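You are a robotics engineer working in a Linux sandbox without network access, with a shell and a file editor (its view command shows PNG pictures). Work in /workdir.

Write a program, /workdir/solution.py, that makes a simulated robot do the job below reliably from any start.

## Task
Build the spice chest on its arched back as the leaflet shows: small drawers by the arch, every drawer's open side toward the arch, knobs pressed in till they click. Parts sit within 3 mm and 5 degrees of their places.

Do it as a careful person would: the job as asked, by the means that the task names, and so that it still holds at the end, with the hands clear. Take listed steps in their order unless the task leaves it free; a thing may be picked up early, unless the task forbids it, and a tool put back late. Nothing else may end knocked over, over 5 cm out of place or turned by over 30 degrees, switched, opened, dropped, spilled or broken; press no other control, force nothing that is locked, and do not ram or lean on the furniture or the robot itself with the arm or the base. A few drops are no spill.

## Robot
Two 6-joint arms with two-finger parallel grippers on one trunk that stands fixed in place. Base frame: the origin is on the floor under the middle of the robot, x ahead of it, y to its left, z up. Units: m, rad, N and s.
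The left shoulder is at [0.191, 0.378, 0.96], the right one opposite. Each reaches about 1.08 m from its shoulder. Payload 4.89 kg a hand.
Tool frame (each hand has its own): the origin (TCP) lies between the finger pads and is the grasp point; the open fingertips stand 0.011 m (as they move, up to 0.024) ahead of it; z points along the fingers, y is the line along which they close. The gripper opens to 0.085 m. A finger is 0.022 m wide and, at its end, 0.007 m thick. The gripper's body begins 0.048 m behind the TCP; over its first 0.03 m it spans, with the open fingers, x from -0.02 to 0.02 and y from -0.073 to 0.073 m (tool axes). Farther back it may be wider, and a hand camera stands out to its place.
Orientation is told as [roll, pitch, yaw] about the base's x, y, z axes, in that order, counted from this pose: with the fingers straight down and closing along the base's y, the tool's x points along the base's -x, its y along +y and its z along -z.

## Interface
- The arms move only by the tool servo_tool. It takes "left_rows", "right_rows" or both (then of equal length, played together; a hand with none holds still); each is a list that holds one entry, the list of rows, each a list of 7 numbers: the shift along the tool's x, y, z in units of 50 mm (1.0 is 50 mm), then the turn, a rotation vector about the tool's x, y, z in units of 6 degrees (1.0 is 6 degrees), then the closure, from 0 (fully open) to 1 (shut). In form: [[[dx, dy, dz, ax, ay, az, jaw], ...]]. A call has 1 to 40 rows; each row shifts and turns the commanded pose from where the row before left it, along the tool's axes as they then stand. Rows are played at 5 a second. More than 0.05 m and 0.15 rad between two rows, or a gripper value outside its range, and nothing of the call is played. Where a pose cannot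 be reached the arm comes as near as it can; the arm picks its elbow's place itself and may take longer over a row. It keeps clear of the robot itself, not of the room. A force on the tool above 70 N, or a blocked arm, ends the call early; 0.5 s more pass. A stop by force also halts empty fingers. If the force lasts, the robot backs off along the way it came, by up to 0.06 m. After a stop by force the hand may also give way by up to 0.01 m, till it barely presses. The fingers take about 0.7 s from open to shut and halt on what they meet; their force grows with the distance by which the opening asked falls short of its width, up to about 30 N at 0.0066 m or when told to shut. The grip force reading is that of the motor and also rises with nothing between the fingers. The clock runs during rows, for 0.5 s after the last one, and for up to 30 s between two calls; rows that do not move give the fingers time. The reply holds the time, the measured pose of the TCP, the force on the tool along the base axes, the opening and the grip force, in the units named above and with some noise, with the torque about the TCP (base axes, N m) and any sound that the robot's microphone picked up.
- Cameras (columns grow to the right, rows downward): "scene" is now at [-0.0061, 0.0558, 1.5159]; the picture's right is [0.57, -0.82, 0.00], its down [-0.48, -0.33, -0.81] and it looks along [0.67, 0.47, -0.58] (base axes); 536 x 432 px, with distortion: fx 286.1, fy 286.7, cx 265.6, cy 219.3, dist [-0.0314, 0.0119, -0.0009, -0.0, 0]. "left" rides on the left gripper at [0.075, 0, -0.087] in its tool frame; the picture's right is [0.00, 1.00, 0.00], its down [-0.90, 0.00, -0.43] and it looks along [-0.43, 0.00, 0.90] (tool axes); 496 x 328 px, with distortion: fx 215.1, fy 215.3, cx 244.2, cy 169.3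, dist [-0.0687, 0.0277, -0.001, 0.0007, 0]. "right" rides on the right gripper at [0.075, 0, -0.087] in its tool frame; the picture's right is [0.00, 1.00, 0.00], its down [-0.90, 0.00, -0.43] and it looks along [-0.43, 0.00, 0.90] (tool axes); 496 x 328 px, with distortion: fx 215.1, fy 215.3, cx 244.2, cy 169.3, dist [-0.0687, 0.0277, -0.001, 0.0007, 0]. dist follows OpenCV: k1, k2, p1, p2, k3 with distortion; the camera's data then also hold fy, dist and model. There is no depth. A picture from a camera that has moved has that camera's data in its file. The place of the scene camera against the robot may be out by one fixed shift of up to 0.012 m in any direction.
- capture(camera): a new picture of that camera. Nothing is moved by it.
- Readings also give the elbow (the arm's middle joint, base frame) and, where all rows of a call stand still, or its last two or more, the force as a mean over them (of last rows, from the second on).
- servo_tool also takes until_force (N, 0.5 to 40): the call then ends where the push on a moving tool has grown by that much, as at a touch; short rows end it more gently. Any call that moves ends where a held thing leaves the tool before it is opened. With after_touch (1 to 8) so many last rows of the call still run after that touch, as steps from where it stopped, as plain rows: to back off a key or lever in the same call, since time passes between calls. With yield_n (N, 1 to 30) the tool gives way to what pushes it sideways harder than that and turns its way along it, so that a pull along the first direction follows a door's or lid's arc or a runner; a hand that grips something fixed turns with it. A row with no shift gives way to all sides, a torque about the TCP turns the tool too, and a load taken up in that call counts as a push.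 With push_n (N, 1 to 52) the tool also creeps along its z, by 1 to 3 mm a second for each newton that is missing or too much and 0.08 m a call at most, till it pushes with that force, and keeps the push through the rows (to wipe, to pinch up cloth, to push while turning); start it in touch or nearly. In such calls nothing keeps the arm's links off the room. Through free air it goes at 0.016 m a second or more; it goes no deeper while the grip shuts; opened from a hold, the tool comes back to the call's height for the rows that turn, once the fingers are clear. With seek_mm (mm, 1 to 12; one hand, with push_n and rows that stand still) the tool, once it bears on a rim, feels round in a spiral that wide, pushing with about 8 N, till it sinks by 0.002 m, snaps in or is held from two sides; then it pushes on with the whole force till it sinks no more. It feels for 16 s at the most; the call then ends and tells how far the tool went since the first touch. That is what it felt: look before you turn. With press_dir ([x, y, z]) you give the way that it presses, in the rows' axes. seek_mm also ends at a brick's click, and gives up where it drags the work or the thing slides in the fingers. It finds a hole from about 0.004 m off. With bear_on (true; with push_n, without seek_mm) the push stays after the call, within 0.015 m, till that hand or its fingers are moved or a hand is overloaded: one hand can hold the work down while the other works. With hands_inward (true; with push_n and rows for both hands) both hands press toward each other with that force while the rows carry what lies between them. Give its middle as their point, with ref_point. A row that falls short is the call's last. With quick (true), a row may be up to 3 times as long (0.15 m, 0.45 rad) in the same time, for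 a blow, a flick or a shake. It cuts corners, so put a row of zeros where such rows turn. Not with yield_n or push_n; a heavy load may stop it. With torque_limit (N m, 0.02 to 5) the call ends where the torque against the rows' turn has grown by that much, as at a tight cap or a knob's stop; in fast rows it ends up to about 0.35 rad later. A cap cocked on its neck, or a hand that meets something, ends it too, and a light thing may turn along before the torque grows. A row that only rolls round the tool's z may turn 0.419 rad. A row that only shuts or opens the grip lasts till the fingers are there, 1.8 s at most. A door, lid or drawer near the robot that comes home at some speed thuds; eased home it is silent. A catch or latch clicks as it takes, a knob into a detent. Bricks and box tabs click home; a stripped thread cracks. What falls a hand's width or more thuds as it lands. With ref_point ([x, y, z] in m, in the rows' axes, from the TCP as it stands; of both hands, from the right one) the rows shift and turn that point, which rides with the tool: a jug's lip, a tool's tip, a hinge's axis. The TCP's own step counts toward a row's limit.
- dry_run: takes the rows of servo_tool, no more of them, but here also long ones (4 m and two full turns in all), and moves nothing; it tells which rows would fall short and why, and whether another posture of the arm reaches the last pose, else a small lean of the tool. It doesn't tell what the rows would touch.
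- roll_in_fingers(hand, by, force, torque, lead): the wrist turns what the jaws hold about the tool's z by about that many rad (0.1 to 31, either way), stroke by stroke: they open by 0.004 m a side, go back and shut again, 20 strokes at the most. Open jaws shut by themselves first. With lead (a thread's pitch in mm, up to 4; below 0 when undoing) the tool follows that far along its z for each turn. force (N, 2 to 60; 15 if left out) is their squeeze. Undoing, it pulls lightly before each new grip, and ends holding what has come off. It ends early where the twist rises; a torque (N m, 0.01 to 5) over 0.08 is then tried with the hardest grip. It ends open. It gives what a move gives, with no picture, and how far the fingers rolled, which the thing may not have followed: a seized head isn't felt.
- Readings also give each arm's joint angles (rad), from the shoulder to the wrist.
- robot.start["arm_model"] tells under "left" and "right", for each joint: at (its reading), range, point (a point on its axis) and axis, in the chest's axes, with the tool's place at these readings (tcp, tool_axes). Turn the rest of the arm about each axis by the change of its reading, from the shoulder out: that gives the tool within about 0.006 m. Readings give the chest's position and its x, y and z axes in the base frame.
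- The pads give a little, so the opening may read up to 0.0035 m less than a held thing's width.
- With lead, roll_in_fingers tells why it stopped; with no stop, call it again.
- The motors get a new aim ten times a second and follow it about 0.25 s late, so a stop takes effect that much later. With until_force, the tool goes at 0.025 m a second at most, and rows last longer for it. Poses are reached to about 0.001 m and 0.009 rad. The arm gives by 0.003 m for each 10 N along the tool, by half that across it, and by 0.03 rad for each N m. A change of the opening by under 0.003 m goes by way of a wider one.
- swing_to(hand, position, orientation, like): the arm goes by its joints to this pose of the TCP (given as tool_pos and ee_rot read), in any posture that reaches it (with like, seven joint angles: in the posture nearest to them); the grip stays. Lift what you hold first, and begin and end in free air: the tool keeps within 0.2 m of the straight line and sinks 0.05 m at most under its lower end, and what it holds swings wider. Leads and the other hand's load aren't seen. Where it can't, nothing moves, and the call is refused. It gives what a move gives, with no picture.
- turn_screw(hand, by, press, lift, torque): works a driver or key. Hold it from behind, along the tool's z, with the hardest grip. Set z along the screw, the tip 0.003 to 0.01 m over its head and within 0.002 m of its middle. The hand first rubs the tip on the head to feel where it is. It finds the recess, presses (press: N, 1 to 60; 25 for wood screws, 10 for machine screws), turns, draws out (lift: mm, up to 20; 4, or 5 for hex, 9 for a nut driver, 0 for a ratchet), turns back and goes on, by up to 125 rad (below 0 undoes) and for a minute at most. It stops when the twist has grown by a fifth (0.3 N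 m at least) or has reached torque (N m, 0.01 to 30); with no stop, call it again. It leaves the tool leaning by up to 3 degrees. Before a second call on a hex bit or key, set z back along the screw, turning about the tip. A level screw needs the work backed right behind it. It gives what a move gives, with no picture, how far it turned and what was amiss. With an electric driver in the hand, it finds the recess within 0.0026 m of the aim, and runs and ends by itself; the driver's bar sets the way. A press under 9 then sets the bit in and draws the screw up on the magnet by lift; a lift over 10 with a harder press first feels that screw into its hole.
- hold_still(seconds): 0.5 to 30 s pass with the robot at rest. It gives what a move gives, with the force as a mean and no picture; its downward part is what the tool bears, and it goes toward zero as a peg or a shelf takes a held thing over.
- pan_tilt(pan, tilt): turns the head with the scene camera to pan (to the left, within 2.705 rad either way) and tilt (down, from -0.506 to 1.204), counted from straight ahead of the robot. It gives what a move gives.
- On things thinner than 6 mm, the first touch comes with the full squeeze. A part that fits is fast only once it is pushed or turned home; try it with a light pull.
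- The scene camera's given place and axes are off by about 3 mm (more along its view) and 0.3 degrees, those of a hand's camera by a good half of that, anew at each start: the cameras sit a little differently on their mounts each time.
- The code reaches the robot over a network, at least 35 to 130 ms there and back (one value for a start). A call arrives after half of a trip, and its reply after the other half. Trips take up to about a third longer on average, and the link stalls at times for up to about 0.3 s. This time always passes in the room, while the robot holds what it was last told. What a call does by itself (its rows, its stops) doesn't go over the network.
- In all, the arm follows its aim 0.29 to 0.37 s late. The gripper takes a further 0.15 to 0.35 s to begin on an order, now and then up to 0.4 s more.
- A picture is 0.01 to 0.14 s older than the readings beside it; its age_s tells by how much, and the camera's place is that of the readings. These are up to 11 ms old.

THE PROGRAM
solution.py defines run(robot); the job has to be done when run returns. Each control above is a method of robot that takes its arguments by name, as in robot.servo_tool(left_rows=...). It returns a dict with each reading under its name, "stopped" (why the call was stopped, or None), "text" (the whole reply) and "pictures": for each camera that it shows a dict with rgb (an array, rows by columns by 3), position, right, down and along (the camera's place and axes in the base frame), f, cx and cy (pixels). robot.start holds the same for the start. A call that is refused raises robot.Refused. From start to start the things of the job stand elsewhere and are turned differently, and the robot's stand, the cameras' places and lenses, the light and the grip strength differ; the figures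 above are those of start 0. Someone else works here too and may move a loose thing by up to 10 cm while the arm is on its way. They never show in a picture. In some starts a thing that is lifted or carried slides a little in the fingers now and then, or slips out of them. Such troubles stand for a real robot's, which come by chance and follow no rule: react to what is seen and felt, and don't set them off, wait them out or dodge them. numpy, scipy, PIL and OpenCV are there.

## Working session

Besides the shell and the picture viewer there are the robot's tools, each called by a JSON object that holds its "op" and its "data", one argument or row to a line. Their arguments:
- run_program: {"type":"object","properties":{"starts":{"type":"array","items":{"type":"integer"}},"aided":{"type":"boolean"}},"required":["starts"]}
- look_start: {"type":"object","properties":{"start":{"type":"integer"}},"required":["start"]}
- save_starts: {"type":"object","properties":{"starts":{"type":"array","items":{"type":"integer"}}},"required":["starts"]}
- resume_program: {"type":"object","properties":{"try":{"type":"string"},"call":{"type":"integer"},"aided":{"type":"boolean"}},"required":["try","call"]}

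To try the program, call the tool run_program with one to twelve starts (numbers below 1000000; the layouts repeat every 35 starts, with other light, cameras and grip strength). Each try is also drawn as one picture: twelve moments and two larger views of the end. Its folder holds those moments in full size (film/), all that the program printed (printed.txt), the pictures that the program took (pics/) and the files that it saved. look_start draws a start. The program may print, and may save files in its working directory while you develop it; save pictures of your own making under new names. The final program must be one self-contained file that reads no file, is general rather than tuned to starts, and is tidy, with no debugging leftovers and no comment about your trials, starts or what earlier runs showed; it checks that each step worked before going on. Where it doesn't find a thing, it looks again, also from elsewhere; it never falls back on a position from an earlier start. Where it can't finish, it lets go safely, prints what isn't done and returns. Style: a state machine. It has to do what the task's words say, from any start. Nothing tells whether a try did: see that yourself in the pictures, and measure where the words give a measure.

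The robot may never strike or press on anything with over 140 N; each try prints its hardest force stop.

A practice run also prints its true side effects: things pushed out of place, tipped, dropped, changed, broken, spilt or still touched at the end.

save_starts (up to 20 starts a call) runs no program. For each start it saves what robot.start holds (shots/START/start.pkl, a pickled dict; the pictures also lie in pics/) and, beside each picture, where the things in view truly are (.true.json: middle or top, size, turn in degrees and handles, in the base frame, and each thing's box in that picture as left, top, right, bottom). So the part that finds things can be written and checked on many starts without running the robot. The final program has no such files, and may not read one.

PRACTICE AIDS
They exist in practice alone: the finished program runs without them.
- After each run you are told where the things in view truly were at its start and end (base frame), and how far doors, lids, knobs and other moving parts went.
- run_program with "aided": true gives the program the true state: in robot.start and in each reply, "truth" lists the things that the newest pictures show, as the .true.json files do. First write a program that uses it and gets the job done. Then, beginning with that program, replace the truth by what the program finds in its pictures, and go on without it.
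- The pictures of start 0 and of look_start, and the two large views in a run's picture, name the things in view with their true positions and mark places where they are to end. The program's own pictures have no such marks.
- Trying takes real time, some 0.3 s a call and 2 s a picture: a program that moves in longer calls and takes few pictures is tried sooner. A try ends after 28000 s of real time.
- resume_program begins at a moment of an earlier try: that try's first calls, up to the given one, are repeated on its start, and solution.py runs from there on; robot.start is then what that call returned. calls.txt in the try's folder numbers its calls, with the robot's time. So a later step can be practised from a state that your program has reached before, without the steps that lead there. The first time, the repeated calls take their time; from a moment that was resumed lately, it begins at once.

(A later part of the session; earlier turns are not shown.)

View /workdir/runs/029_start75/film.png

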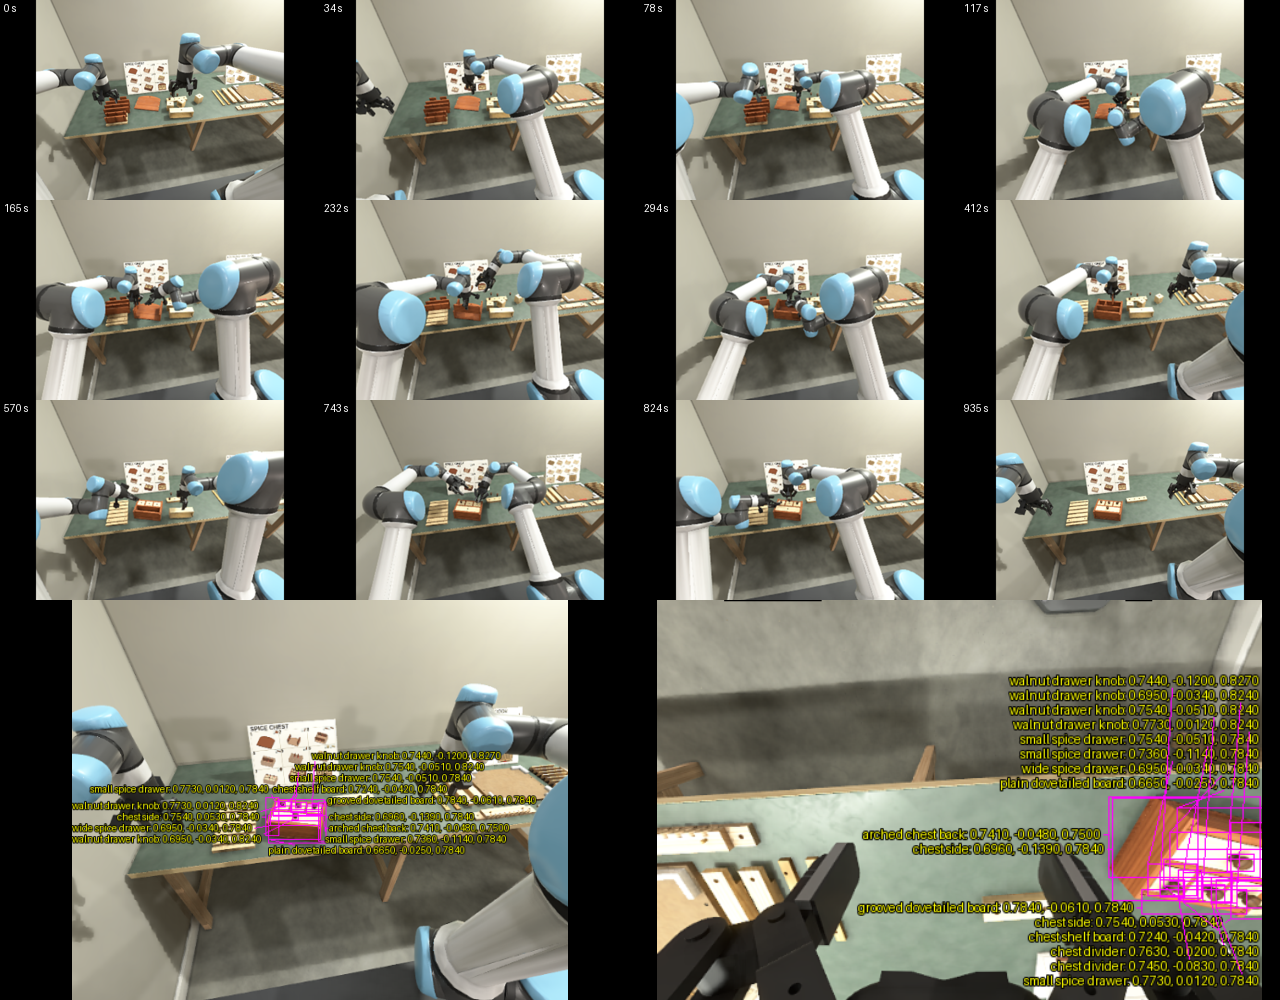

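View /workdir/runs/029_start79/film.png

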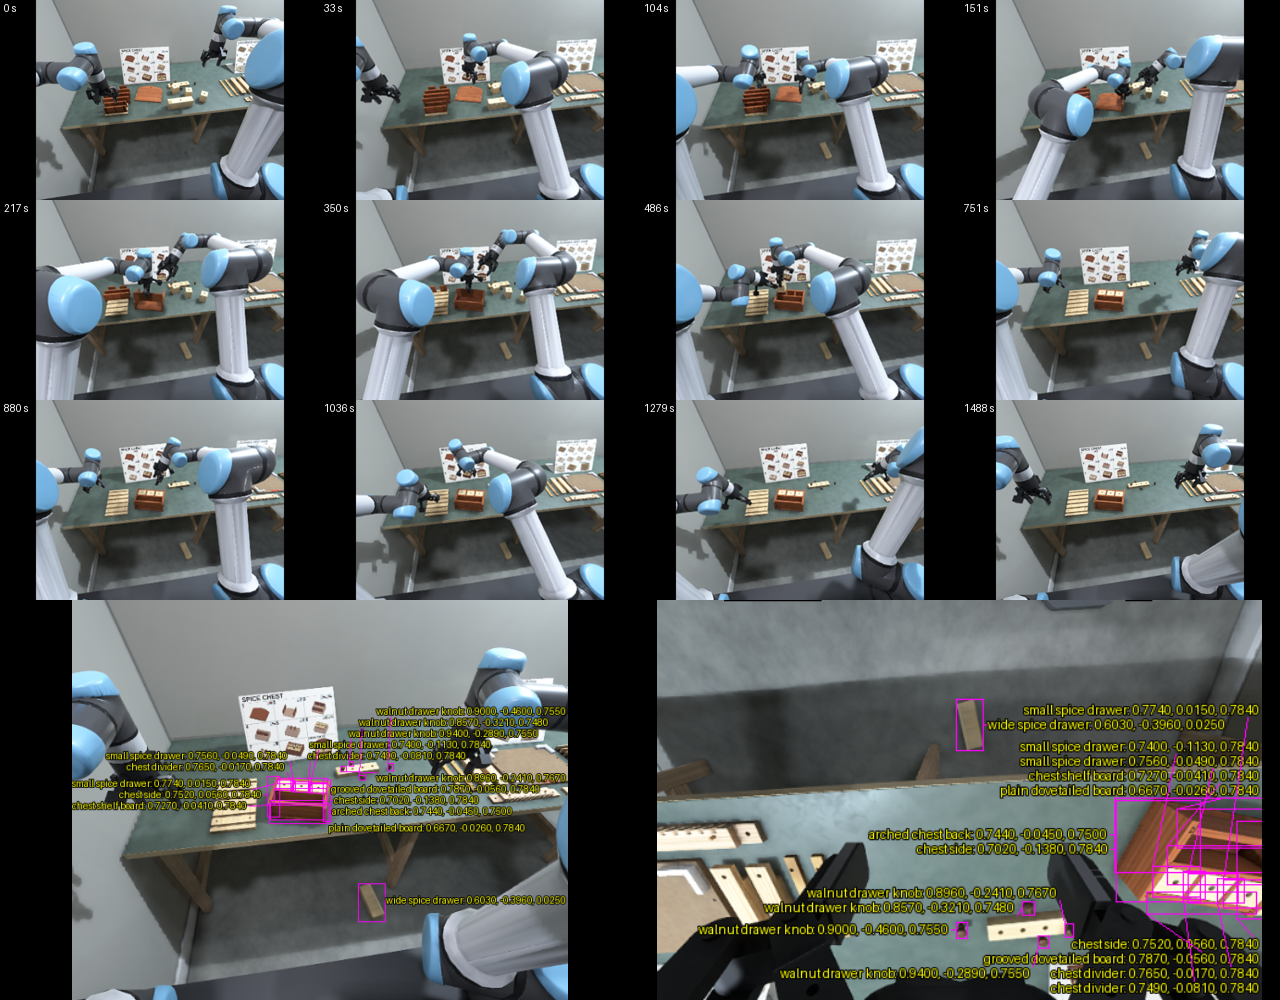

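```bash
cd /workdir; ls runs/029_start75 runs/029_start75/pics | head -30; tail -60 runs/029_start75/calls.txt; cat dev/src/70_finding.py
```

```text
runs/029_start75:
calls.txt
film
film.png
pics
printed.txt
solution.py

runs/029_start75/pics:
000_left.json
000_left.png
000_right.json
000_right.png
000_scene.json
000_scene.png
001_scene.json
001_scene.png
003_left.json
003_left.png
005_right.json
005_right.png
008_left.json
008_left.png
010_left.json
010_left.png
014_left.json
014_left.png
016_left.json
016_left.png
020_right.json
485 828.8 s servo_tool
486 831.7 s servo_tool
487 833.3 s servo_tool
488 835.2 s servo_tool
489 837.1 s servo_tool
490 838.8 s servo_tool
491 838.8 s capture
492 838.9 s capture
493 842.0 s servo_tool
494 842.1 s capture
495 843.4 s servo_tool
496 844.7 s servo_tool
497 846.2 s servo_tool
498 847.7 s servo_tool
499 853.0 s servo_tool
500 856.2 s servo_tool
501 857.9 s servo_tool
502 859.6 s servo_tool
503 863.3 s servo_tool
504 863.4 s capture
505 865.5 s servo_tool
506 865.6 s capture
507 867.7 s servo_tool
508 867.7 s capture
509 871.4 s servo_tool
510 871.5 s capture
511 873.6 s servo_tool
512 873.7 s capture
513 875.8 s servo_tool
514 875.9 s capture
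515 882.6 s servo_tool
516 882.7 s capture
517 884.1 s servo_tool
518 885.8 s servo_tool
519 887.2 s servo_tool
520 888.7 s servo_tool
521 895.2 s servo_tool
522 897.1 s servo_tool
523 898.5 s servo_tool
524 898.5 s capture
525 902.8 s servo_tool
526 902.8 s capture
527 907.1 s servo_tool
528 907.2 s capture
529 909.1 s servo_tool
530 912.1 s servo_tool
531 913.7 s servo_tool
532 915.6 s servo_tool
533 917.7 s servo_tool
534 919.4 s servo_tool
535 919.5 s capture
536 919.6 s capture
537 924.1 s servo_tool
538 925.6 s servo_tool
539 925.7 s capture
540 927.8 s servo_tool
541 927.8 s capture
542 929.9 s servo_tool
543 930.0 s capture
544 935.4 s servo_tool
# --------------------------------------------------------------------------------------
# Finding the parts.
# --------------------------------------------------------------------------------------

LONG_BOARDS = (PLAIN, GROOVED, SHELF, SIDE)
FAMILIES = ((BACK,), LONG_BOARDS, (DIVIDER,), (WIDE,), (SMALL,), (BLOCK,), (KNOB,))
LOOK_ALIKE = {SIDE: (0, np.pi), GROOVED: (0, np.pi), SHELF: (0, np.pi), SMALL: (0, QUARTER)}
STANDING_KNOB = pose((0, 0, 15 * MM))
SUNK_KNOB = pose((0, 0, 15 * MM - STEM_LENGTH))
LYING_KNOB = pose((0, 0, 8 * MM), turn(X * np.radians(76)))  # with its stem toward +y
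UPTURNED_KNOB = pose((0, 0, 15 * MM), turn(X * np.pi))
CLEAN, SURE, FOUND, LOST = 0.9, 0.75, 0.6, 0.4  # shares of support
CERTAIN = 5  # evidence, in edge samples
SEATED = 2 * MM  # a part that seems to stand no higher than this is home
RISEN = 7 * MM  # more than a bevel can deceive by


class Plane:
    """A level square of the room, as the pictures show it from above."""

    def __init__(self, centre, radius, z, cell=2 * MM):
        ticks = np.arange(-radius, radius, cell, dtype=np.float32)
        x, y = np.meshgrid(float(centre[0]) + ticks, float(centre[1]) + ticks)
        self.points, self.cell, self.z = np.stack([x, y, np.full_like(x, z)], -1), cell, z

    def seen(self, view):
        """Each cell's pixel, and how much this picture counts there."""
        uv = view.project(self.points).astype(np.float32)
        return uv, (sample(view.free, uv) > 0.99) / norm(self.points - view.eye).astype(np.float32) ** 2

    def vacant(self, boxes):
        """1 where none of the boxes stands at this height."""
        mask = np.ones(self.points.shape[:2], np.uint8)
        for points in (corners([box]) for box in boxes):
            if points[:, 2].max() > self.z - 8 * MM:
                cells = (points[:, :2] - self.points[0, 0, :2]) / self.cell
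                cv2.fillConvexPoly(mask, cv2.convexHull(cells.round().astype(np.int32)), 0)
        return mask


def match_outline(shape, views, centre, radius, z, count, taken):
    """The likeliest poses of an upright part whose frame is at height z, by its upper rim."""
    edges = shape.edges[shape.edges[:, 2, 2] > 0.9]
    rim, outward = edges[:, 0], edges[:, 4]
    extent = norm(rim[:, :2]).max()
    plane = Plane(centre, radius + extent + 0.01, z + rim[0, 2])
    angles = np.arange(8, dtype=np.float32) * np.float32(np.pi / 8)
    edge, wood, seen = 0, 0, 0.2
    for view in views:
        uv, weight = plane.seen(view)
        image = cv2.GaussianBlur(np.log(sample(view.rgb, uv) + 20), (0, 0), 0.6)
        gx, gy = cv2.Sobel(image, -1, 1, 0), cv2.Sobel(image, -1, 0, 1)
        straight, slanted = (gx * gx - gy * gy).sum(2), 2 * (gx * gy).sum(2)
        lines = (np.sqrt(np.maximum(straight * np.cos(2 * a) + slanted * np.sin(2 * a), 0)) for a in angles)
        edge = edge + np.stack([cv2.dilate(ramp(line, 0.3, 1.2), np.ones((2, 2))) for line in lines]) * weight
        wood, seen = wood + sample(view.maps[shape.material], uv) * weight, seen + weight
    edge, wood = (edge / seen).reshape(8, -1), wood / seen * plane.vacant(taken)
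    near = norm(plane.points[..., :2] - centre[:2]) < radius
    start, wood = np.flatnonzero((cv2.dilate(wood, np.ones((7, 7))) > 0.5) & near), wood.ravel()
    order = np.argsort(np.arange(len(rim)) * 0.618 % 1)[:72]
    found = []
    for yaw in np.arange(0, 2 * np.pi if shape is BACK else np.pi, min(0.1, 4 * MM / extent)):
        points, normals = rim @ turn(UP * yaw).T, outward @ turn(UP * yaw).T
        on, inside = (np.round(p[:, :2] / plane.cell).astype(int) @ (1, len(near))
                      for p in (points, points - 4 * MM * normals))
        bins = np.round(np.arctan2(normals[:, 1], normals[:, 0]) / angles[1]).astype(int) % 8
        cells, score = start, np.zeros(len(start))
        for batch, keep in zip(np.split(order, (14, 30)), (1500, 300, 25)):
            score = score + sum(edge[bins[i], cells + on[i]] * wood[cells + inside[i]] for i in batch)
            best = np.argsort(-score)[:keep]
            cells, score = cells[best], score[best]
        found += [(s / len(order), cell, yaw) for s, cell in zip(score, cells)]
    poses = []
    for score, cell, yaw in sorted(found, reverse=True):
        x, y, _ = plane.points.reshape(-1, 3)[cell]
        if score < 0.2 or len(poses) == count:
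            break
        if all(norm(T[:2, 3] - (x, y)) > 0.02 for T in poses):
            poses.append(flat_pose(x, y, z, yaw))
    return poses


def match_heads(views, centre, radius, z, count, taken):
    """The middles of round walnut patches at height z."""
    plane = Plane(centre, radius, z)
    wood, seen = 0, 0.2
    for view in views:
        uv, weight = plane.seen(view)
        wood, seen = wood + sample(view.maps["walnut"], uv) * weight, seen + weight
    wood = (wood / seen) ** 2
    blob = (cv2.GaussianBlur(wood, (0, 0), 2.5) - cv2.GaussianBlur(wood, (0, 0), 8)) * plane.vacant(taken)
    peaks = (blob == cv2.dilate(blob, np.ones((11, 11)))) & (blob > 0.22)
    points = plane.points[peaks][np.argsort(-blob[peaks])]
    return points[np.any([~hidden(view.eye, points, taken) for view in views], 0)][:count]


def knob_guesses(bench, views, centre, radius, count):
    """Poses in which a knob may stand or lie, on the table or on top of something."""
    taken = bench.others()
    solid = boxes_of(part for part in bench.parts if part.shape is not KNOB) + bench.rack
    floors = {0, 2 * BLOCK.half[2]} | (set() if bench.unseen else {BACK_THICKNESS, RACK_HEIGHT, BACK_THICKNESS + DEPTH})
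    for floor, rest in itertools.product(floors, (STANDING_KNOB, SUNK_KNOB, LYING_KNOB, UPTURNED_KNOB)):
        if floor < 0.02 and rest is SUNK_KNOB:
            continue
        head = apply(rest, UP * KNOB_HEAD)
        for point in match_heads(views, centre, radius, bench.z + floor + head[2], count, taken):
            borne = hidden(point, [point - UP * (head[2] + 4 * MM)], solid)[0]
            if borne or not floor or (rest is SUNK_KNOB and bench.missing[BLOCK] and not bench.unseen):
                yield flat_pose(*point[:2], bench.z + floor) @ shifted(rest, -head * (1, 1, 0))


def guesses(bench, shape, views, centre, radius, count, known):
    """Poses in which a part of this shape may be beside the known parts, each with how far it may be off."""
    if shape is KNOB:
        return [(T, on_bench(0.02, 0.5 * MM)) for T in knob_guesses(bench, views, centre, radius, count)]
    height = BACK_THICKNESS if shape is BACK else shape.half[2] + RACK_FLOOR * (shape in BOARDS)
    upright = match_outline(shape, views, centre, radius, bench.z + height, count, boxes_of(known))
    found = [(T, on_bench(0.02, 0.2 * MM, 0.002)) for T in upright]
    if shape in BOARDS + DRAWERS and not bench.unseen:
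        found += [(T, anyhow()) for T in match_box(shape, views, centre, radius, bench.z, 2 * count, known)]
    return found


def closest(views, point, count=4):
    """The views that show this point best."""
    def cost(view):
        shown = sample(view.free, view.project(point + 0.03 * SIGNS)).mean()
        return norm(view.eye - point) / (shown + 0.05)

    return sorted(views, key=cost)[:count]


def is_lying_knob(shape, T):
    return shape is KNOB and abs(T[2, 2]) < 0.5


def match_silhouette(poses, views):
    """Of these poses of a knob, each shifted about, the one whose outline best parts walnut from all else."""
    shifts = np.array([(x, y, 0) for x, y in itertools.product(np.arange(-5, 6) * 1.5 * MM, repeat=2)])
    scores = np.zeros((len(poses), len(shifts)))
    for (score, T), view, side in itertools.product(zip(scores, poses), views, (1, -1)):
        edges = KNOB.edges_from(local(T, view.eye))
        points = apply(T, edges[:, 0] + 0.2 * side * edges[:, 3]) + shifts[:, None]
        score += side * sample(view.maps["walnut"], view.project(points)).mean(1)
    best = np.unravel_index(scores.argmax(), scores.shape)
    return shifted(poses[best[0]], shifts[best[1]])


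def near_misses(shape, T, views):
    """T itself, and poses whose edges are easily mistaken for those at T."""
    if is_lying_knob(shape, T):
        middle = apply(T, UP * KNOB_HEAD / 2)
        return [T, match_silhouette([turned_about(T, middle, UP * yaw) for yaw in np.arange(24) * np.pi / 12], views)]
    if shape in LONG_BOARDS:
        return [T @ pose(X * shift * MM) for shift in (0, -3, 3, -6, 6)]
    return [T]


def best_match(shape, poses, spread, views, blockers, reaches=(3, 1.5)):
    """The part that fits best, starting from each of these poses, and its support."""
    parts = [Part(shape, T) for T in poses]
    for part in parts:
        fit({part: spread}, views, blockers=blockers, reaches=reaches)
    return max(((part, support(part, views, blockers)) for part in parts), key=lambda pair: pair[1].score)


def best_spin(shape, T, spread, views, blockers):
    """A part of this shape near T, slid along and turned the way that fits best, and its support."""
    T = T if T[2, 2] > 0 or shape is KNOB else T @ FLIPS[2]
    if shape in (*LONG_BOARDS, WIDE):
        slid = (T @ pose(X * shift * MM) for shift in range(-26, 27, 2))
        T = max(slid, key=lambda T: support(Part(shape, T), views, blockers).score)
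    poses = [spun(near, spin) for near in near_misses(shape, T, views) for spin in LOOK_ALIKE.get(shape, (0,))]
    return best_match(shape, poses, spread, views, blockers)


def sightings(bench, shapes, views, centre, radius):
    """For each spot where one of these look-alike shapes shows, the best fit of each of them there."""
    rated, sure = [], []
    for guessed in dict.fromkeys(shapes):
        for T, spread in guesses(bench, guessed, closest(views, centre), centre, radius,
                                 len(shapes) - len(sure) + 2, bench.parts + sure):
            if len(sure) == len(shapes):
                break
            near, blockers = closest(views, T[:3, 3]), boxes_of(bench.parts + sure) + bench.rack
            shown = sum(sample(view.free, view.project(apply(T, corners(guessed.boxes)))).mean() for view in near)
            if shown < 1.7 or overlaps(Part(guessed, T), sure):
                continue
            if guessed is not KNOB:
                T = best_match(guessed, [spun(T, yaw) for yaw in (0, -0.04, 0.04)], spread, near, blockers, (4, 2))[0].T
            kinds = {shape: best_spin(shape, T, spread, near, blockers) for shape in set(shapes)}
            part, seen = max(kinds.values(), key=lambda pair: pair[1].score)
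            rated.append((part, seen, kinds))
            sure += [part] * (seen.share > SURE and seen.count > 200)
    found = {}
    for part, seen, kinds in sorted(rated, key=lambda entry: -entry[1].score):
        if seen.share > FOUND and seen.score > 10 and not overlaps(part, bench.parts + list(found)):
            found[part] = [kinds[shape] for shape in shapes]
    return list(found.values())


def identify(bench, views, centre, radius):
    """Adds to the bench the missing parts that the views show near the centre."""
    for family in FAMILIES:
        shapes = [shape for shape in family for _ in range(bench.missing[shape])]
        if shapes and (bench.rack or KNOB not in family):
            table = sightings(bench, shapes, views, centre, radius)
            scores = np.reshape([[seen.score for _, seen in row] for row in table], (-1, len(shapes)))
            for row, column in zip(*linear_sum_assignment(-scores)):
                part = table[row][column][0]
                bench.add(part)
                orient(part, closest(views, part.p), bench.others(part) + bench.rack)


def overlaps(part, parts):
    for other in parts:
        allowed = 12 * MM if (part.shape is KNOB) != (other.shape is KNOB) else 7 * MM
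        if clearance(part.boxes[:1], other.boxes[:1]) < -allowed:
            return True
    return False


def hollowness(drawer, side, view, blockers):
    """Evidence, from -1 to 1, that this long face is open: its rim and the inner walls differ in shade."""
    half, sight = drawer.shape.half, local(drawer.T, view.eye)
    spots = np.array(list(itertools.product(np.linspace(-1, 1, 31) * (half[0] - 2 * MM), [side * half[1]],
                                            np.arange(-26, 31, 2) * MM)))
    rays, points = spots - sight, apply(drawer.T, spots)
    zone = ((np.sign(rays) * (half - 4 * MM) - spots) / rays).argmin(1)
    zone[(zone == 0) & (rays[:, 0] > 0)] = 3
    inset = np.minimum(half[0] - np.abs(spots[:, 0]), (half[2] - spots[:, 2]) / 2.4)
    zone[inset < 6 * MM], zone[inset < 2.5 * MM] = -1, 4
    uv = view.project(points)
    zone[(sample(view.free, uv) < 0.99) | hidden(view.eye, points, blockers)] = -1
    shades = [np.median(np.log(sample(view.rgb, uv)[zone == k, 1] + 6)) for k in range(5) if (zone == k).sum() > 8]
    if len(shades) < 2:
        return 0.0
    level = ramp(-unit(sight)[2], -0.75, -0.6)  # seen steeply, an open face may well look shut
    weight = ramp(side * unit(sight)[1], 0.3, 0.7) * ramp(-norm(sight), -0.45, -0.25) * max(level, 0.08)
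    return weight * np.clip((np.ptp(shades) - 0.28 - 0.17 * level) / 0.15, -1, 1)


def orient(part, views, blockers):
    """Turns the part's frame the way round that its grooves, holes and open side show. Tells whether it did."""
    if part.shape not in WRONG_FLIPS:
        return False
    for i, flip in enumerate(FLIPS):
        trial = Part(part.shape, part.T @ flip)
        part.evidence[i] += support(trial, views, blockers).score
        if part.shape in DRAWERS:
            part.evidence[i] += 20 * sum(side * hollowness(trial, side, view, blockers)
                                         for view in views for side in (1, -1))
    if part.certainty >= 0:
        return False
    best = max(WRONG_FLIPS[part.shape], key=lambda i: part.evidence[i] + FLIPS[i][2, 2])
    part.T, part.evidence = part.T @ FLIPS[best], part.evidence[np.arange(4) ^ best]
    return True


def review(bench, views):
    """Forgets the loose parts that the views show to be gone, and gives them."""
    gone = []
    for part in bench.loose(*BOARDS, *DRAWERS, BLOCK, KNOB):
        trial, blockers = Part(part.shape, part.T), bench.others(part) + bench.rack
        near = [view for view in closest(views, part.p) if norm(view.eye - part.p) < 0.42]
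        if support(trial, near, blockers).count > 60:
            fit({trial: on_bench(3 * MM)}, near, blockers=blockers, reaches=(3, 1.5))
            if support(trial, near, blockers).share < LOST:
                bench.parts.remove(part)
                gone.append(part)
    return gone


def best_fit(part, poses, spread, views, blockers):
    """The support and the pose of the best fit from these poses; the first is kept unless another is clearly better."""
    best, seen = best_match(part.shape, poses[:1], spread, views, blockers, (2.5, 1.5))
    to_beat = seen.score + 3 + 0.02 * seen.count

    def consider(starts, reaches):
        nonlocal best, seen, to_beat
        other, other_seen = best_match(part.shape, starts, spread, views, blockers, reaches)
        if other_seen.score > to_beat:
            best, seen, to_beat = other, other_seen, other_seen.score

    for T in poses:
        consider([T], (7, 3.5, 1.5))
        if seen.share > SURE:
            break
    consider(near_misses(part.shape, best.T, views), (3, 1.5))
    return seen, best.T


def fit_cameras(rig, back, views):
    """Fits the back and the hand cameras' places together, from several heights. Gives the best support."""
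    rated = []
    for lift in (0, 3, -3, 6, -6, 0):
        back.T = flat_pose(*back.p + UP * lift * MM, heading(back.T[:3, 0]))
        rig.left.mount = rig.right.mount = np.eye(4)
        fit({back: on_bench(lift=0.01, tilt=0.001)}, views, reaches=(8, 5, 3, 1.5, 5, 3, 1.5, 1.5), calibrate=rig.arms)
        rated.append((support(back, views), back.T, rig.left.mount, rig.right.mount))
        seen, back.T, rig.left.mount, rig.right.mount = max(rated, key=lambda entry: entry[0].share)
    return seen


def fit_in_hand(bench, part, views):
    """Fits a held part, which may have slid or swung between the pads. Gives its support."""
    arm = part.carrier
    slides = itertools.product((0, -0.012, 0.012), (0, 0.01), (0, -0.1, 0.1, -0.22, 0.22))
    poses = [arm.T @ pose((x, 0, z), turn(Y * pitch)) @ part.offset for x, z, pitch in slides]
    seen, T = best_fit(part, poses[:1] if part.shape is KNOB else poses, in_hand(arm), views, bench.others(part))
    if seen.share > LOST:
        part.T = T
    return seen


def fit_chest(bench, views, loose=None, reaches=(6, 3, 1.5, 1.5)):
    """Fits the chest as far as it is built, and these parts with it. Gives its support."""
    back, loose = bench.back, loose or {}
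    back.T = flat_pose(*back.p[:2], bench.z + BACK_THICKNESS, heading(back.T[:3, 0]))
    fixed = [part for part in bench.built if part not in loose]
    fit({**loose, back: on_bench(4 * MM, 0.3 * MM, 0.001)}, views, fixed, bench.others(back, *fixed, *loose), reaches)
    shares, counts = np.array([support(part, views, bench.others(part)) for part in [back] + fixed]).T
    return Support(shares @ counts / (counts.sum() + 1), counts.sum())


def find_chest(bench, views):
    """Fits the chest where it was, or wherever it has been moved to. Gives its support."""
    back, rated = bench.back, []
    for T in [back.T] + match_outline(BACK, views, back.p, 0.15, back.p[2], 3, []):
        back.T = T
        rated.append((fit_chest(bench, views), back.T))
    seen, back.T = max(rated, key=lambda pair: max(pair[0].share, LOST))
    return seen


def stands_proud(bench, part, place, views):
    """How far a part that was built in stands above its place, or None if it is not there."""
    home = min(place_poses(bench.back.T, place), key=lambda T: norm(rotvec(inv(T) @ part.T)))
    ends = part.shape.half * [(-1, 0, 1), (1, 0, 1)]
    poses = [shifted(home, UP * height) for height in np.arange(0, place.entry, 8 * MM)]
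    if part.shape.half[0] > 0.05:
        poses += [home @ pose(UP * ends[1, 0] * abs(pitch), turn(Y * pitch)) for pitch in np.linspace(-0.42, 0.42, 8)]
    seen, T = best_fit(part, poses, on_bench(2 * MM, 2 * MM, 0.015), views, bench.others(part))
    off = local(home, apply(T, ends)) - ends
    aside = np.abs(off.mean(0)) - 0.04 * part.shape.half
    if seen.share < LOST or aside[:2].max() > 3.5 * MM or np.ptp(off[:, 2]) > 0.02:
        return None
    high = off[:, 2].max()
    part.T = T if high > SEATED else home
    return high
```

```bash
cd /workdir && cat dev/see.py; ls runs/029_start75/pics/*.png | tail -50 | xargs -n1 basename | tr '\n' ' '; python3 dev/see.py runs/029_start75 1 3 504 506 508 510 512 514 516 524 526 528 535 536 539 541 543
```

```text
# see.py run scale cols n1 n2 ... : overlay believed parts (state at next capture if n ends with +)
exec(open('/workdir/dev/off.py').read())
rig=open_run(sys.argv[1]); sc=float(sys.argv[2]); ims=[]; ns=caps(rig)
for a in sys.argv[4:]:
    n=int(a.rstrip('-')); v=getview(rig,n); b=getbench(rig,v)
    ims.append(overlay(v,[] if a.endswith('-') else b.parts,sc=sc,mask=not a.endswith('-')))
sheet(ims,int(sys.argv[3]))
419_right.png 421_right.png 432_right.png 434_right.png 436_right.png 438_right.png 440_right.png 442_right.png 444_right.png 454_right.png 457_right.png 459_right.png 461_right.png 463_right.png 465_right.png 467_right.png 475_left.png 477_left.png 479_right.png 489_left.png 490_right.png 493_right.png 495_right.png 497_right.png 506_right.png 515_right.png 517_right.png 519_right.png 521_right.png 529_left.png 532_left.png 534_right.png 541_left.png 542_right.png 544_right.png 554_right.png 556_right.png 559_right.png 561_right.png 563_right.png 565_right.png 567_right.png 575_left.png 577_left.png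 579_right.png 587_left.png 588_right.png 591_right.png 593_right.png 595_right.png Traceback (most recent call last):
  File "/workdir/dev/see.py", line 3, in <module>
    rig=open_run(sys.argv[1]); sc=float(sys.argv[2]); ims=[]; ns=caps(rig)
  File "<string>", line 11, in open_run
  File "<string>", line 9, in rundir
IndexError: list index out of range
```

View /workdir/v/a.png

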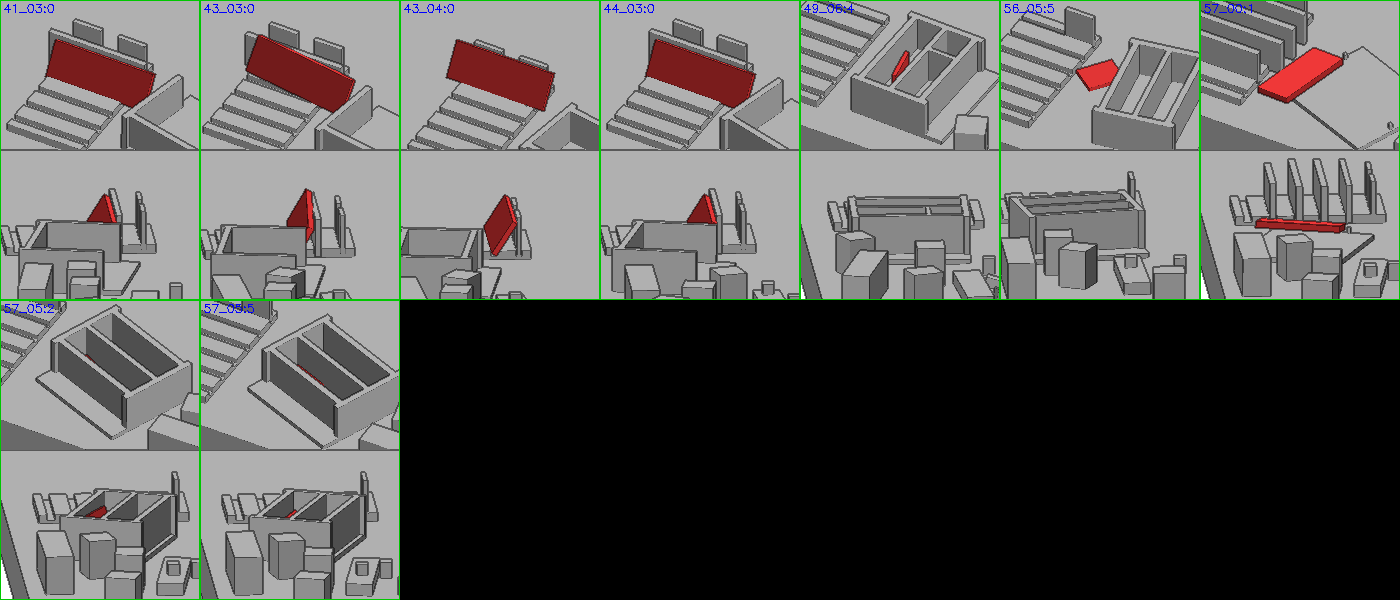

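```bash
cd /workdir && cat dev/mont.py; cat dev/off.py; cat dev/trace.py; cat dev/hooks.py; cat dev/mk.sh; cat dev/exp_lean.py
```

```text
import sys,cv2,numpy as np
# mont.py out scale cols rot files...
out,sc,cols,rot=sys.argv[1],float(sys.argv[2]),int(sys.argv[3]),int(sys.argv[4])
ims=[]
for f in sys.argv[5:]:
    crop=None
    if ':' in f: f,c=f.split(':'); crop=list(map(int,c.split(',')))
    i=cv2.imread(f)
    if crop: i=i[crop[1]:crop[3],crop[0]:crop[2]]
    if rot: i=i[::-1,::-1]
    i=cv2.resize(i,None,fx=sc,fy=sc,interpolation=cv2.INTER_CUBIC if sc>=1 else cv2.INTER_AREA)
    cv2.putText(i,f.split('/')[-1][:-4],(3,14),0,0.45,(0,255,255),1)
    ims.append(i)
H=max(i.shape[0] for i in ims);W=max(i.shape[1] for i in ims)
ims=[cv2.copyMakeBorder(i,0,H-i.shape[0],0,W-i.shape[1],0) for i in ims]
while len(ims)%cols: ims.append(np.zeros_like(ims[0]))
cv2.imwrite(out,np.vstack([np.hstack(ims[k:k+cols]) for k in range(0,len(ims),cols)]))
"""offline helpers: load program modules and saved views"""
import glob,pickle,time,sys,os
os.environ['OPENBLAS_NUM_THREADS']='1'
for f in sorted(glob.glob('/workdir/dev/src/*.py')): exec(compile(open(f).read(),f,'exec'))
np.set_printoptions(precision=2,suppress=True,linewidth=170)
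def log(*a): print(*a)
class Fake:
    Refused=Exception
def rundir(run): return glob.glob(f'/workdir/runs/*{run}')[-1]
def open_run(run):
    r=Fake(); r.start=pickle.load(open(rundir(run)+'/first.pkl','rb')); rig=Rig(r); rig.dir=rundir(run)
    f=rig.dir+'/cast.pkl'
    if not os.path.exists(f):
        import re
        L=open(rig.dir+'/log.txt').read(); m=re.search(r'>> calibrate.*?>> survey.*?#(\d+) capture',L,re.S); c=[np.zeros(3)]*2
        if m:
            ns=[int(n) for n in re.findall(r'#(\d+) capture',m.group(0))]; vs=[getview(rig,n,False) for n in ns[:-1]]; b=getbench(rig,getview(rig,ns[-1]))
            c=[colour_cast([v for v in vs if v.arm is a],b.back) for a in rig.arms]; rig.readings=r.start
        pickle.dump(c,open(f,'wb'))
    rig.left.cast,rig.right.cast=pickle.load(open(f,'rb')); rig.left.mount=rig.right.mount=np.eye(4)
    return rig
def caps(rig): return [int(os.path.basename(f)[1:-4]) for f in sorted(glob.glob(rig.dir+'/c[0-9]*.pkl'))]
def getview(rig,n,mounts=True):
    d=pickle.load(open(f'{rig.dir}/c{n:03d}.pkl','rb')); p=d['picture']; p['rgb']=cv2.imread(f'{rig.dir}/c{n:03d}.png')[...,::-1].copy()
    rig.readings=d['last']
    if mounts: rig.left.mount,rig.right.mount=d['mounts']
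    v=View(p,getattr(rig,d['camera'],None),rig.left.boxes()+rig.right.boxes()); v.d=d; v.n=n; return v
def overlay(v,parts,sc=2,blockers=(),crop=None,mask=True):
    im=cv2.resize(np.asarray(v.rgb).astype(np.uint8)[...,::-1],None,fx=sc,fy=sc,interpolation=cv2.INTER_CUBIC)
    if mask:
        cs,_=cv2.findContours(cv2.resize(v.free.astype(np.uint8),None,fx=sc,fy=sc,interpolation=0),cv2.RETR_LIST,1); cv2.drawContours(im,cs,-1,(255,0,255),1)
    for p in parts:
        P,uv,n,inw=visible_edges(p,v,boxes_of(parts,p)+list(blockers))
        if not len(P): continue
        o,c=find_edges(v,p.shape.material,uv,n,inw,1.5)
        for u,a,b in zip((uv+.5)*sc-.5,o,c): cv2.circle(im,tuple((u*16).round().astype(int)),12,(0,255,0) if abs(a)<.9 and b>.25 else (255,0,0),-1,cv2.LINE_AA,4)
    if crop is not None:
        c,r=crop; u=((v.project(np.asarray(c))+.5)*sc); im=cv2.getRectSubPix(im,(r,r),tuple(map(float,u)))
    if v.arm: im=im[::-1,::-1].copy()
    cv2.putText(im,str(v.n),(3,14),0,.5,(0,255,255)); return im
def sheet(ims,cols,out='/workdir/v/a.png'):
    H=max(i.shape[0] for i in ims);W=max(i.shape[1] for i in ims)
    ims=[cv2.copyMakeBorder(i,0,H-i.shape[0],0,W-i.shape[1],0) for i in ims]
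    while len(ims)%cols: ims.append(np.zeros_like(ims[0]))
    cv2.imwrite(out,np.vstack([np.hstack(ims[k:k+cols]) for k in range(0,len(ims),cols)]))
def show(T): return '(%.1f %.1f %.1f) yaw %.2f tilt %.2f'%(*(T[:3,3]*1e3),np.degrees(heading(T[:3,0])),np.degrees(angle_between(T[:3,2],UP)))
def dev6(A,B):
    D=inv(A)@B; return '[%.1f %.1f %.1f]mm [%.0f %.0f %.0f]mrad'%(*(D[:3,3]*1e3),*(rotvec(D)*1e3))
SH={s.name:s for s in BOARDS+DRAWERS+(BACK,BLOCK,KNOB)}
def getbench(rig,v):
    b=Bench(rig); st=v.d['state']; b.frame=st['frame']
    if isinstance(st['fixtures'],tuple): b.rack,b.outline,b.unseen=st['fixtures']
    b.parts=[Part(SH[n],T) for n,T,c in st['parts']]
    for p,(n,T,c) in zip(b.parts,st['parts']):
        if c: p.ride(b.back if c=='back' else getattr(rig,c))
    return b
class _U(pickle.Unpickler):
    def persistent_load(s,i): return s.robot if i[0]=='robot' else globals()[i[1]] if i[0]=='cls' else SH[i[1]]
def getjob(path,robot=None):
    u=_U(open(path,'rb')); u.robot=robot or Fake(); j=u.load()
    for a in j.rig.arms: vars(a).setdefault('cast',np.zeros(3))
    return j

def wrap(angle): return (angle + np.pi) % (2 * np.pi) - np.pi
# ---- dev tracing of the state machine
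import builtins,traceback
def print(*a,**k):
    builtins.print(*a,**k)
    if not k: log('!!',*a)
def _wrap(cls,name,after=None):
    f=getattr(cls,name)
    @functools.wraps(f)
    def g(self,*a,**k):
        if after is None:
            log('>>',name,self.place and self.place.shape.name,'cpu%.0f'%time.process_time())
            if name in('choose','recover','carry','check','dispatch'): _snap(self,name)
            if name==STOP_AT: return None
        r=f(self,*a,**k)
        if after: after(self,r,*a)
        return r
    setattr(cls,name,g)
class _P(pickle.Pickler):
    def persistent_id(s,o):
        if isinstance(o,Shape): return ('shape',o.name)
        if isinstance(o,Spy): return ('robot',)
        if isinstance(o,type) and globals().get(o.__name__) is o and o.__module__==__name__: return ('cls',o.__name__)
class _U(pickle.Unpickler):
    def persistent_load(s,i): return s.robot if i[0]=='robot' else globals()[i[1]] if i[0]=='cls' else {h.name:h for h in KIT}[i[1]]
def _snap(job,name):
    r=job.rig.readings; job.rig.readings={k:v for k,v in r.items() if k!='pictures'}
    with open(f's{job.rig.robot.n:03d}_{name}.job','wb') as f: _P(f).dump(job)
STOP_AT=None; RESUME=None
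for _n,_f in list(vars(Assembly).items()):
    if callable(_f) and not isinstance(_f,staticmethod) and _f.__code__.co_argcount==1 and _n not in('run','report','note_rack','grasp','check_grip','let_go','count_trouble','last_look','close_in'): _wrap(Assembly,_n)
_wrap(Bench,'add',lambda s,r,p:log('   found',p.shape.name,show(p.T)))
_wrap(Assembly,'measure',lambda s,r,v:log('   at',dev6(s.home,s.held.part.T),'slid',dev6(inv(s.held.hold.T),s.held.part.offset),'chest',show(s.bench.back.T)[:30],'sup %.2f %d'%support(s.held.part,v,s.bench.others(s.held.part)),'%.2f %d'%_FC[0]))
_sp=stands_proud
def stands_proud(b,p,pl,v):
    r=_sp(b,p,pl,v); log('   sits',p.shape.name[:8],r and round(r*1e3,1),_BF[0],'chest %.2f'%_FC[0][0]); return r
_bf=best_fit; _BF=[0]
def best_fit(p,poses,*a,**k):
    r=_bf(p,poses,*a,**k); _BF[0]=dev6(poses[0],r[1])+' sup %.2f %d'%r[0]; return r
_wrap(Assembly,'lower_to',lambda s,r,*a:log('   h',dev6(s.home,s.held.part.T),'*' if r else ''))
_wrap(Assembly,'grasp',lambda s,r:log('   grasped',s.held.part.shape.name,s.held.arm.name,'cost %.2f'%s.held.hold.cost,show(s.held.part.T),'w',s.held.arm.width,_BF[0]))
_fc=fit_chest; _FC=[0]
def fit_chest(*a,**k):
    r=_fc(*a,**k); _FC[0]=r; return r
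_fi=find_chest
def find_chest(*a,**k):
    r=_fi(*a,**k); _FC[0]=r; return r
_or=orient
def orient(p,*a):
    r=_or(p,*a)
    if p.shape in WRONG_FLIPS: log('   orient flip',r,p.evidence-p.evidence[0],show(p.T))
    return r
def run(robot):
    cv2.setNumThreads(1)
    try:
        if RESUME:
            first=pickle.load(open(os.path.dirname(RESUME)+'/first.pkl','rb')); robot.start={**first,**robot.start}
            u=_U(open(RESUME,'rb')); u.robot=Spy(robot); job=u.load(); u.robot.rig=job.rig; u.robot.last=job.rig.readings; _JOB[:]=[job.bench]
            u.robot.n=int(os.path.basename(RESUME)[1:].split('_')[0])
            fresh=Assembly(u.robot); u.robot.rig=job.rig; _JOB[:]=[job.bench]
            for a,b in((job,fresh),(job.bench,fresh.bench),(job.rig,fresh.rig),*zip(job.rig.arms,fresh.rig.arms)):
                for k,v in vars(b).items(): vars(a).setdefault(k,v)
            job.locate=getattr(job,os.path.basename(RESUME)[:-4].split('_',1)[1])
        else: job=Assembly(Spy(robot))
        job.run()
    except Exception as e: log(traceback.format_exc()); builtins.print('CRASH',repr(e))
# ---- dev hooks
import pickle, time, os
_T0=time.time()
def log(*a):
    with np.printoptions(precision=2,suppress=True,linewidth=200):
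        with open('log.txt','a') as f: print(*a,file=f)
class Spy:
    def __init__(s,robot):
        s._r=robot; s.start=robot.start; s.Refused=robot.Refused; s.n=0; s.last={k:v for k,v in robot.start.items() if k!='pictures'}; s.rig=None
        pickle.dump(s.last,open('first.pkl','wb'))
    def __getattr__(s,name):
        f=getattr(s._r,name)
        def call(**k):
            try: l=f(**k)
            except s.Refused as e: log('  REFUSED',name,e); raise
            s.n+=1
            if name=='capture':
                p=dict(l['pictures'][k['camera']]); rgb=p.pop('rgb'); cv2.imwrite(f'c{s.n:03d}.png',np.asarray(rgb)[...,::-1])
                pickle.dump({'camera':k['camera'],'picture':p,'last':s.last,'truth':l.get('truth'),'mounts':[a.mount for a in s.rig.arms],'state':dev_state()},open(f'c{s.n:03d}.pkl','wb'))
                log(f'  #{s.n} capture',k['camera'])
            elif 't' in l:
                s.last={a:b for a,b in l.items() if a not in('pictures','truth')}
                opt={a:b for a,b in k.items() if not a.endswith('_rows')}
                extra={a:b for a,b in l.items() if not a.startswith(('left_','right_','chest','head','left j','right j','stopped')) and a not in('t','text','pictures','truth')}
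                o=''
                for h in('left','right'):
                    if h+'_rows' in k: o+=f" {h[0].upper()}x{len(k[h+'_rows'][0])} {l[h+'_tool_pos']} {l[h+'_ee_rot']} F{l.get(h+'_mean force',l[h+'_force'])} w{l[h+'_gripper_width']}"
                log(f"  #{s.n} t{l['t']} r{time.time()-_T0:.0f}"+('' if name=='servo_tool' else name)+o.replace(', ',','),opt or '',(l['stopped'] or '')[:110],extra or '')
            return l
        return call
_JOB=[]
def dev_state():
    return _JOB[0].dev_state() if _JOB else None
_init=Rig.__init__
def _rig_init(self,robot):
    _init(self,robot)
    if isinstance(robot,Spy): robot.rig=self
Rig.__init__=_rig_init
def show(T): return '(%.1f %.1f %.1f) yaw %.2f tilt %.2f'%(*(T[:3,3]*1e3),np.degrees(heading(T[:3,0])),np.degrees(angle_between(T[:3,2],UP)))
def dev6(A,B):
    D=inv(A)@B; return '[%.1f %.1f %.1f]mm [%.0f %.0f %.0f]mrad'%(*(D[:3,3]*1e3),*(rotvec(D)*1e3))
_binit=Bench.__init__
def _bench_init(self,rig):
    _binit(self,rig); _JOB[:]=[self]
Bench.__init__=_bench_init
Bench.dev_state=lambda s:{'frame':s.frame,'fixtures':(s.rack,s.outline,s.unseen),'parts':[(p.shape.name,p.T,'back' if isinstance(p.carrier,Part) else p.carrier and p.carrier.name) for p in s.parts]}
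def resume_bench(robot,run,n):
    d=pickle.load(open(f'/workdir/runs/{run}/c{n:03d}.pkl','rb')); first=pickle.load(open(f'/workdir/runs/{run}/first.pkl','rb'))
    robot.start={**first,**d['last'],**robot.start}
    robot=Spy(robot); rig=Rig(robot); rig.left.mount,rig.right.mount=d['mounts']
    SH={s.name:s for s in BOARDS+DRAWERS+(BACK,BLOCK,KNOB)}
    now=rig.readings; rig.readings=d['last']
    b=Bench(rig); st=d['state']; b.frame=st['frame']
    if isinstance(st['fixtures'],tuple): b.rack,b.outline,b.unseen=st['fixtures']
    b.parts=[Part(SH[n],T) for n,T,c in st['parts']]
    for p,(n,T,c) in zip(b.parts,st['parts']):
        if c: p.ride(b.back if c=='back' else getattr(rig,c))
    rig.readings=now
    for a in rig.arms: a.set_jaw(0 if b.carried_by(a) else a.width)
    return b
#!/bin/sh
cd /workdir && cat dev/head.py dev/src/*.py dev/hooks.py "$@" > solution.py && python3 -c "import solution"
import glob
RESUME=sorted(glob.glob('/workdir/runs/027_start62/s*_carry.job'))[0]
_carry=Assembly.carry
def carry(s):
    Assembly.carry=_carry; s.rig.readings=s.rig.robot.last={k:v for k,v in s.rig.robot.start.items() if k!='pictures'}
    raise Trouble('resumed after the slip')
Assembly.carry=carry
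_choose=Assembly.choose
def choose(s):
    if len(s.done)>=3: s.given_up=True
    return _choose(s)
Assembly.choose=choose
TROUBLES_PER_PART=7
```

```bash
cd /workdir && ls runs/029_start75/pics/*.png | xargs -n1 basename | sed 's/.png//;s/_right/r/;s/_left/l/' | tr '\n' ' ' | tail -c 700; P=runs/029_start75/pics; python3 dev/mont.py v/a.png 1 3 0 $P/591_right.png $P/593_right.png $P/595_right.png $P/575_left.png $P/577_left.png $P/587_left.png
```

```text
053r 063l 076r 079r 081l 085l 086r 092l 093r 095l 105r 107r 110l 115l 116r 123l 124r 132l 133r 140l 142r 147l 148r 151l 163r 165r 167l 172l 173r 179l 180r 182l 192r 194r 197l 204l 205r 211l 212r 214l 224r 226r 229l 232l 233r 239l 240r 242l 250r 253r 255l 266l 267r 269l 279r 281r 283l 292l 293r 296r 305l 307l 309r 315l 316r 318r 328l 330l 332r 339l 340r 342r 352l 354l 356r 366l 367r 370r 379l 381l 383r 389l 390r 394l 395r 397r 407l 409l 411r 418l 419r 421r 432r 434r 436r 438r 440r 442r 444r 454r 457r 459r 461r 463r 465r 467r 475l 477l 479r 489l 490r 493r 495r 497r 506r 515r 517r 519r 521r 529l 532l 534r 541l 542r 544r 554r 556r 559r 561r 563r 565r 567r 575l 577l 579r 587l 588r 591r 593r 595r 
```

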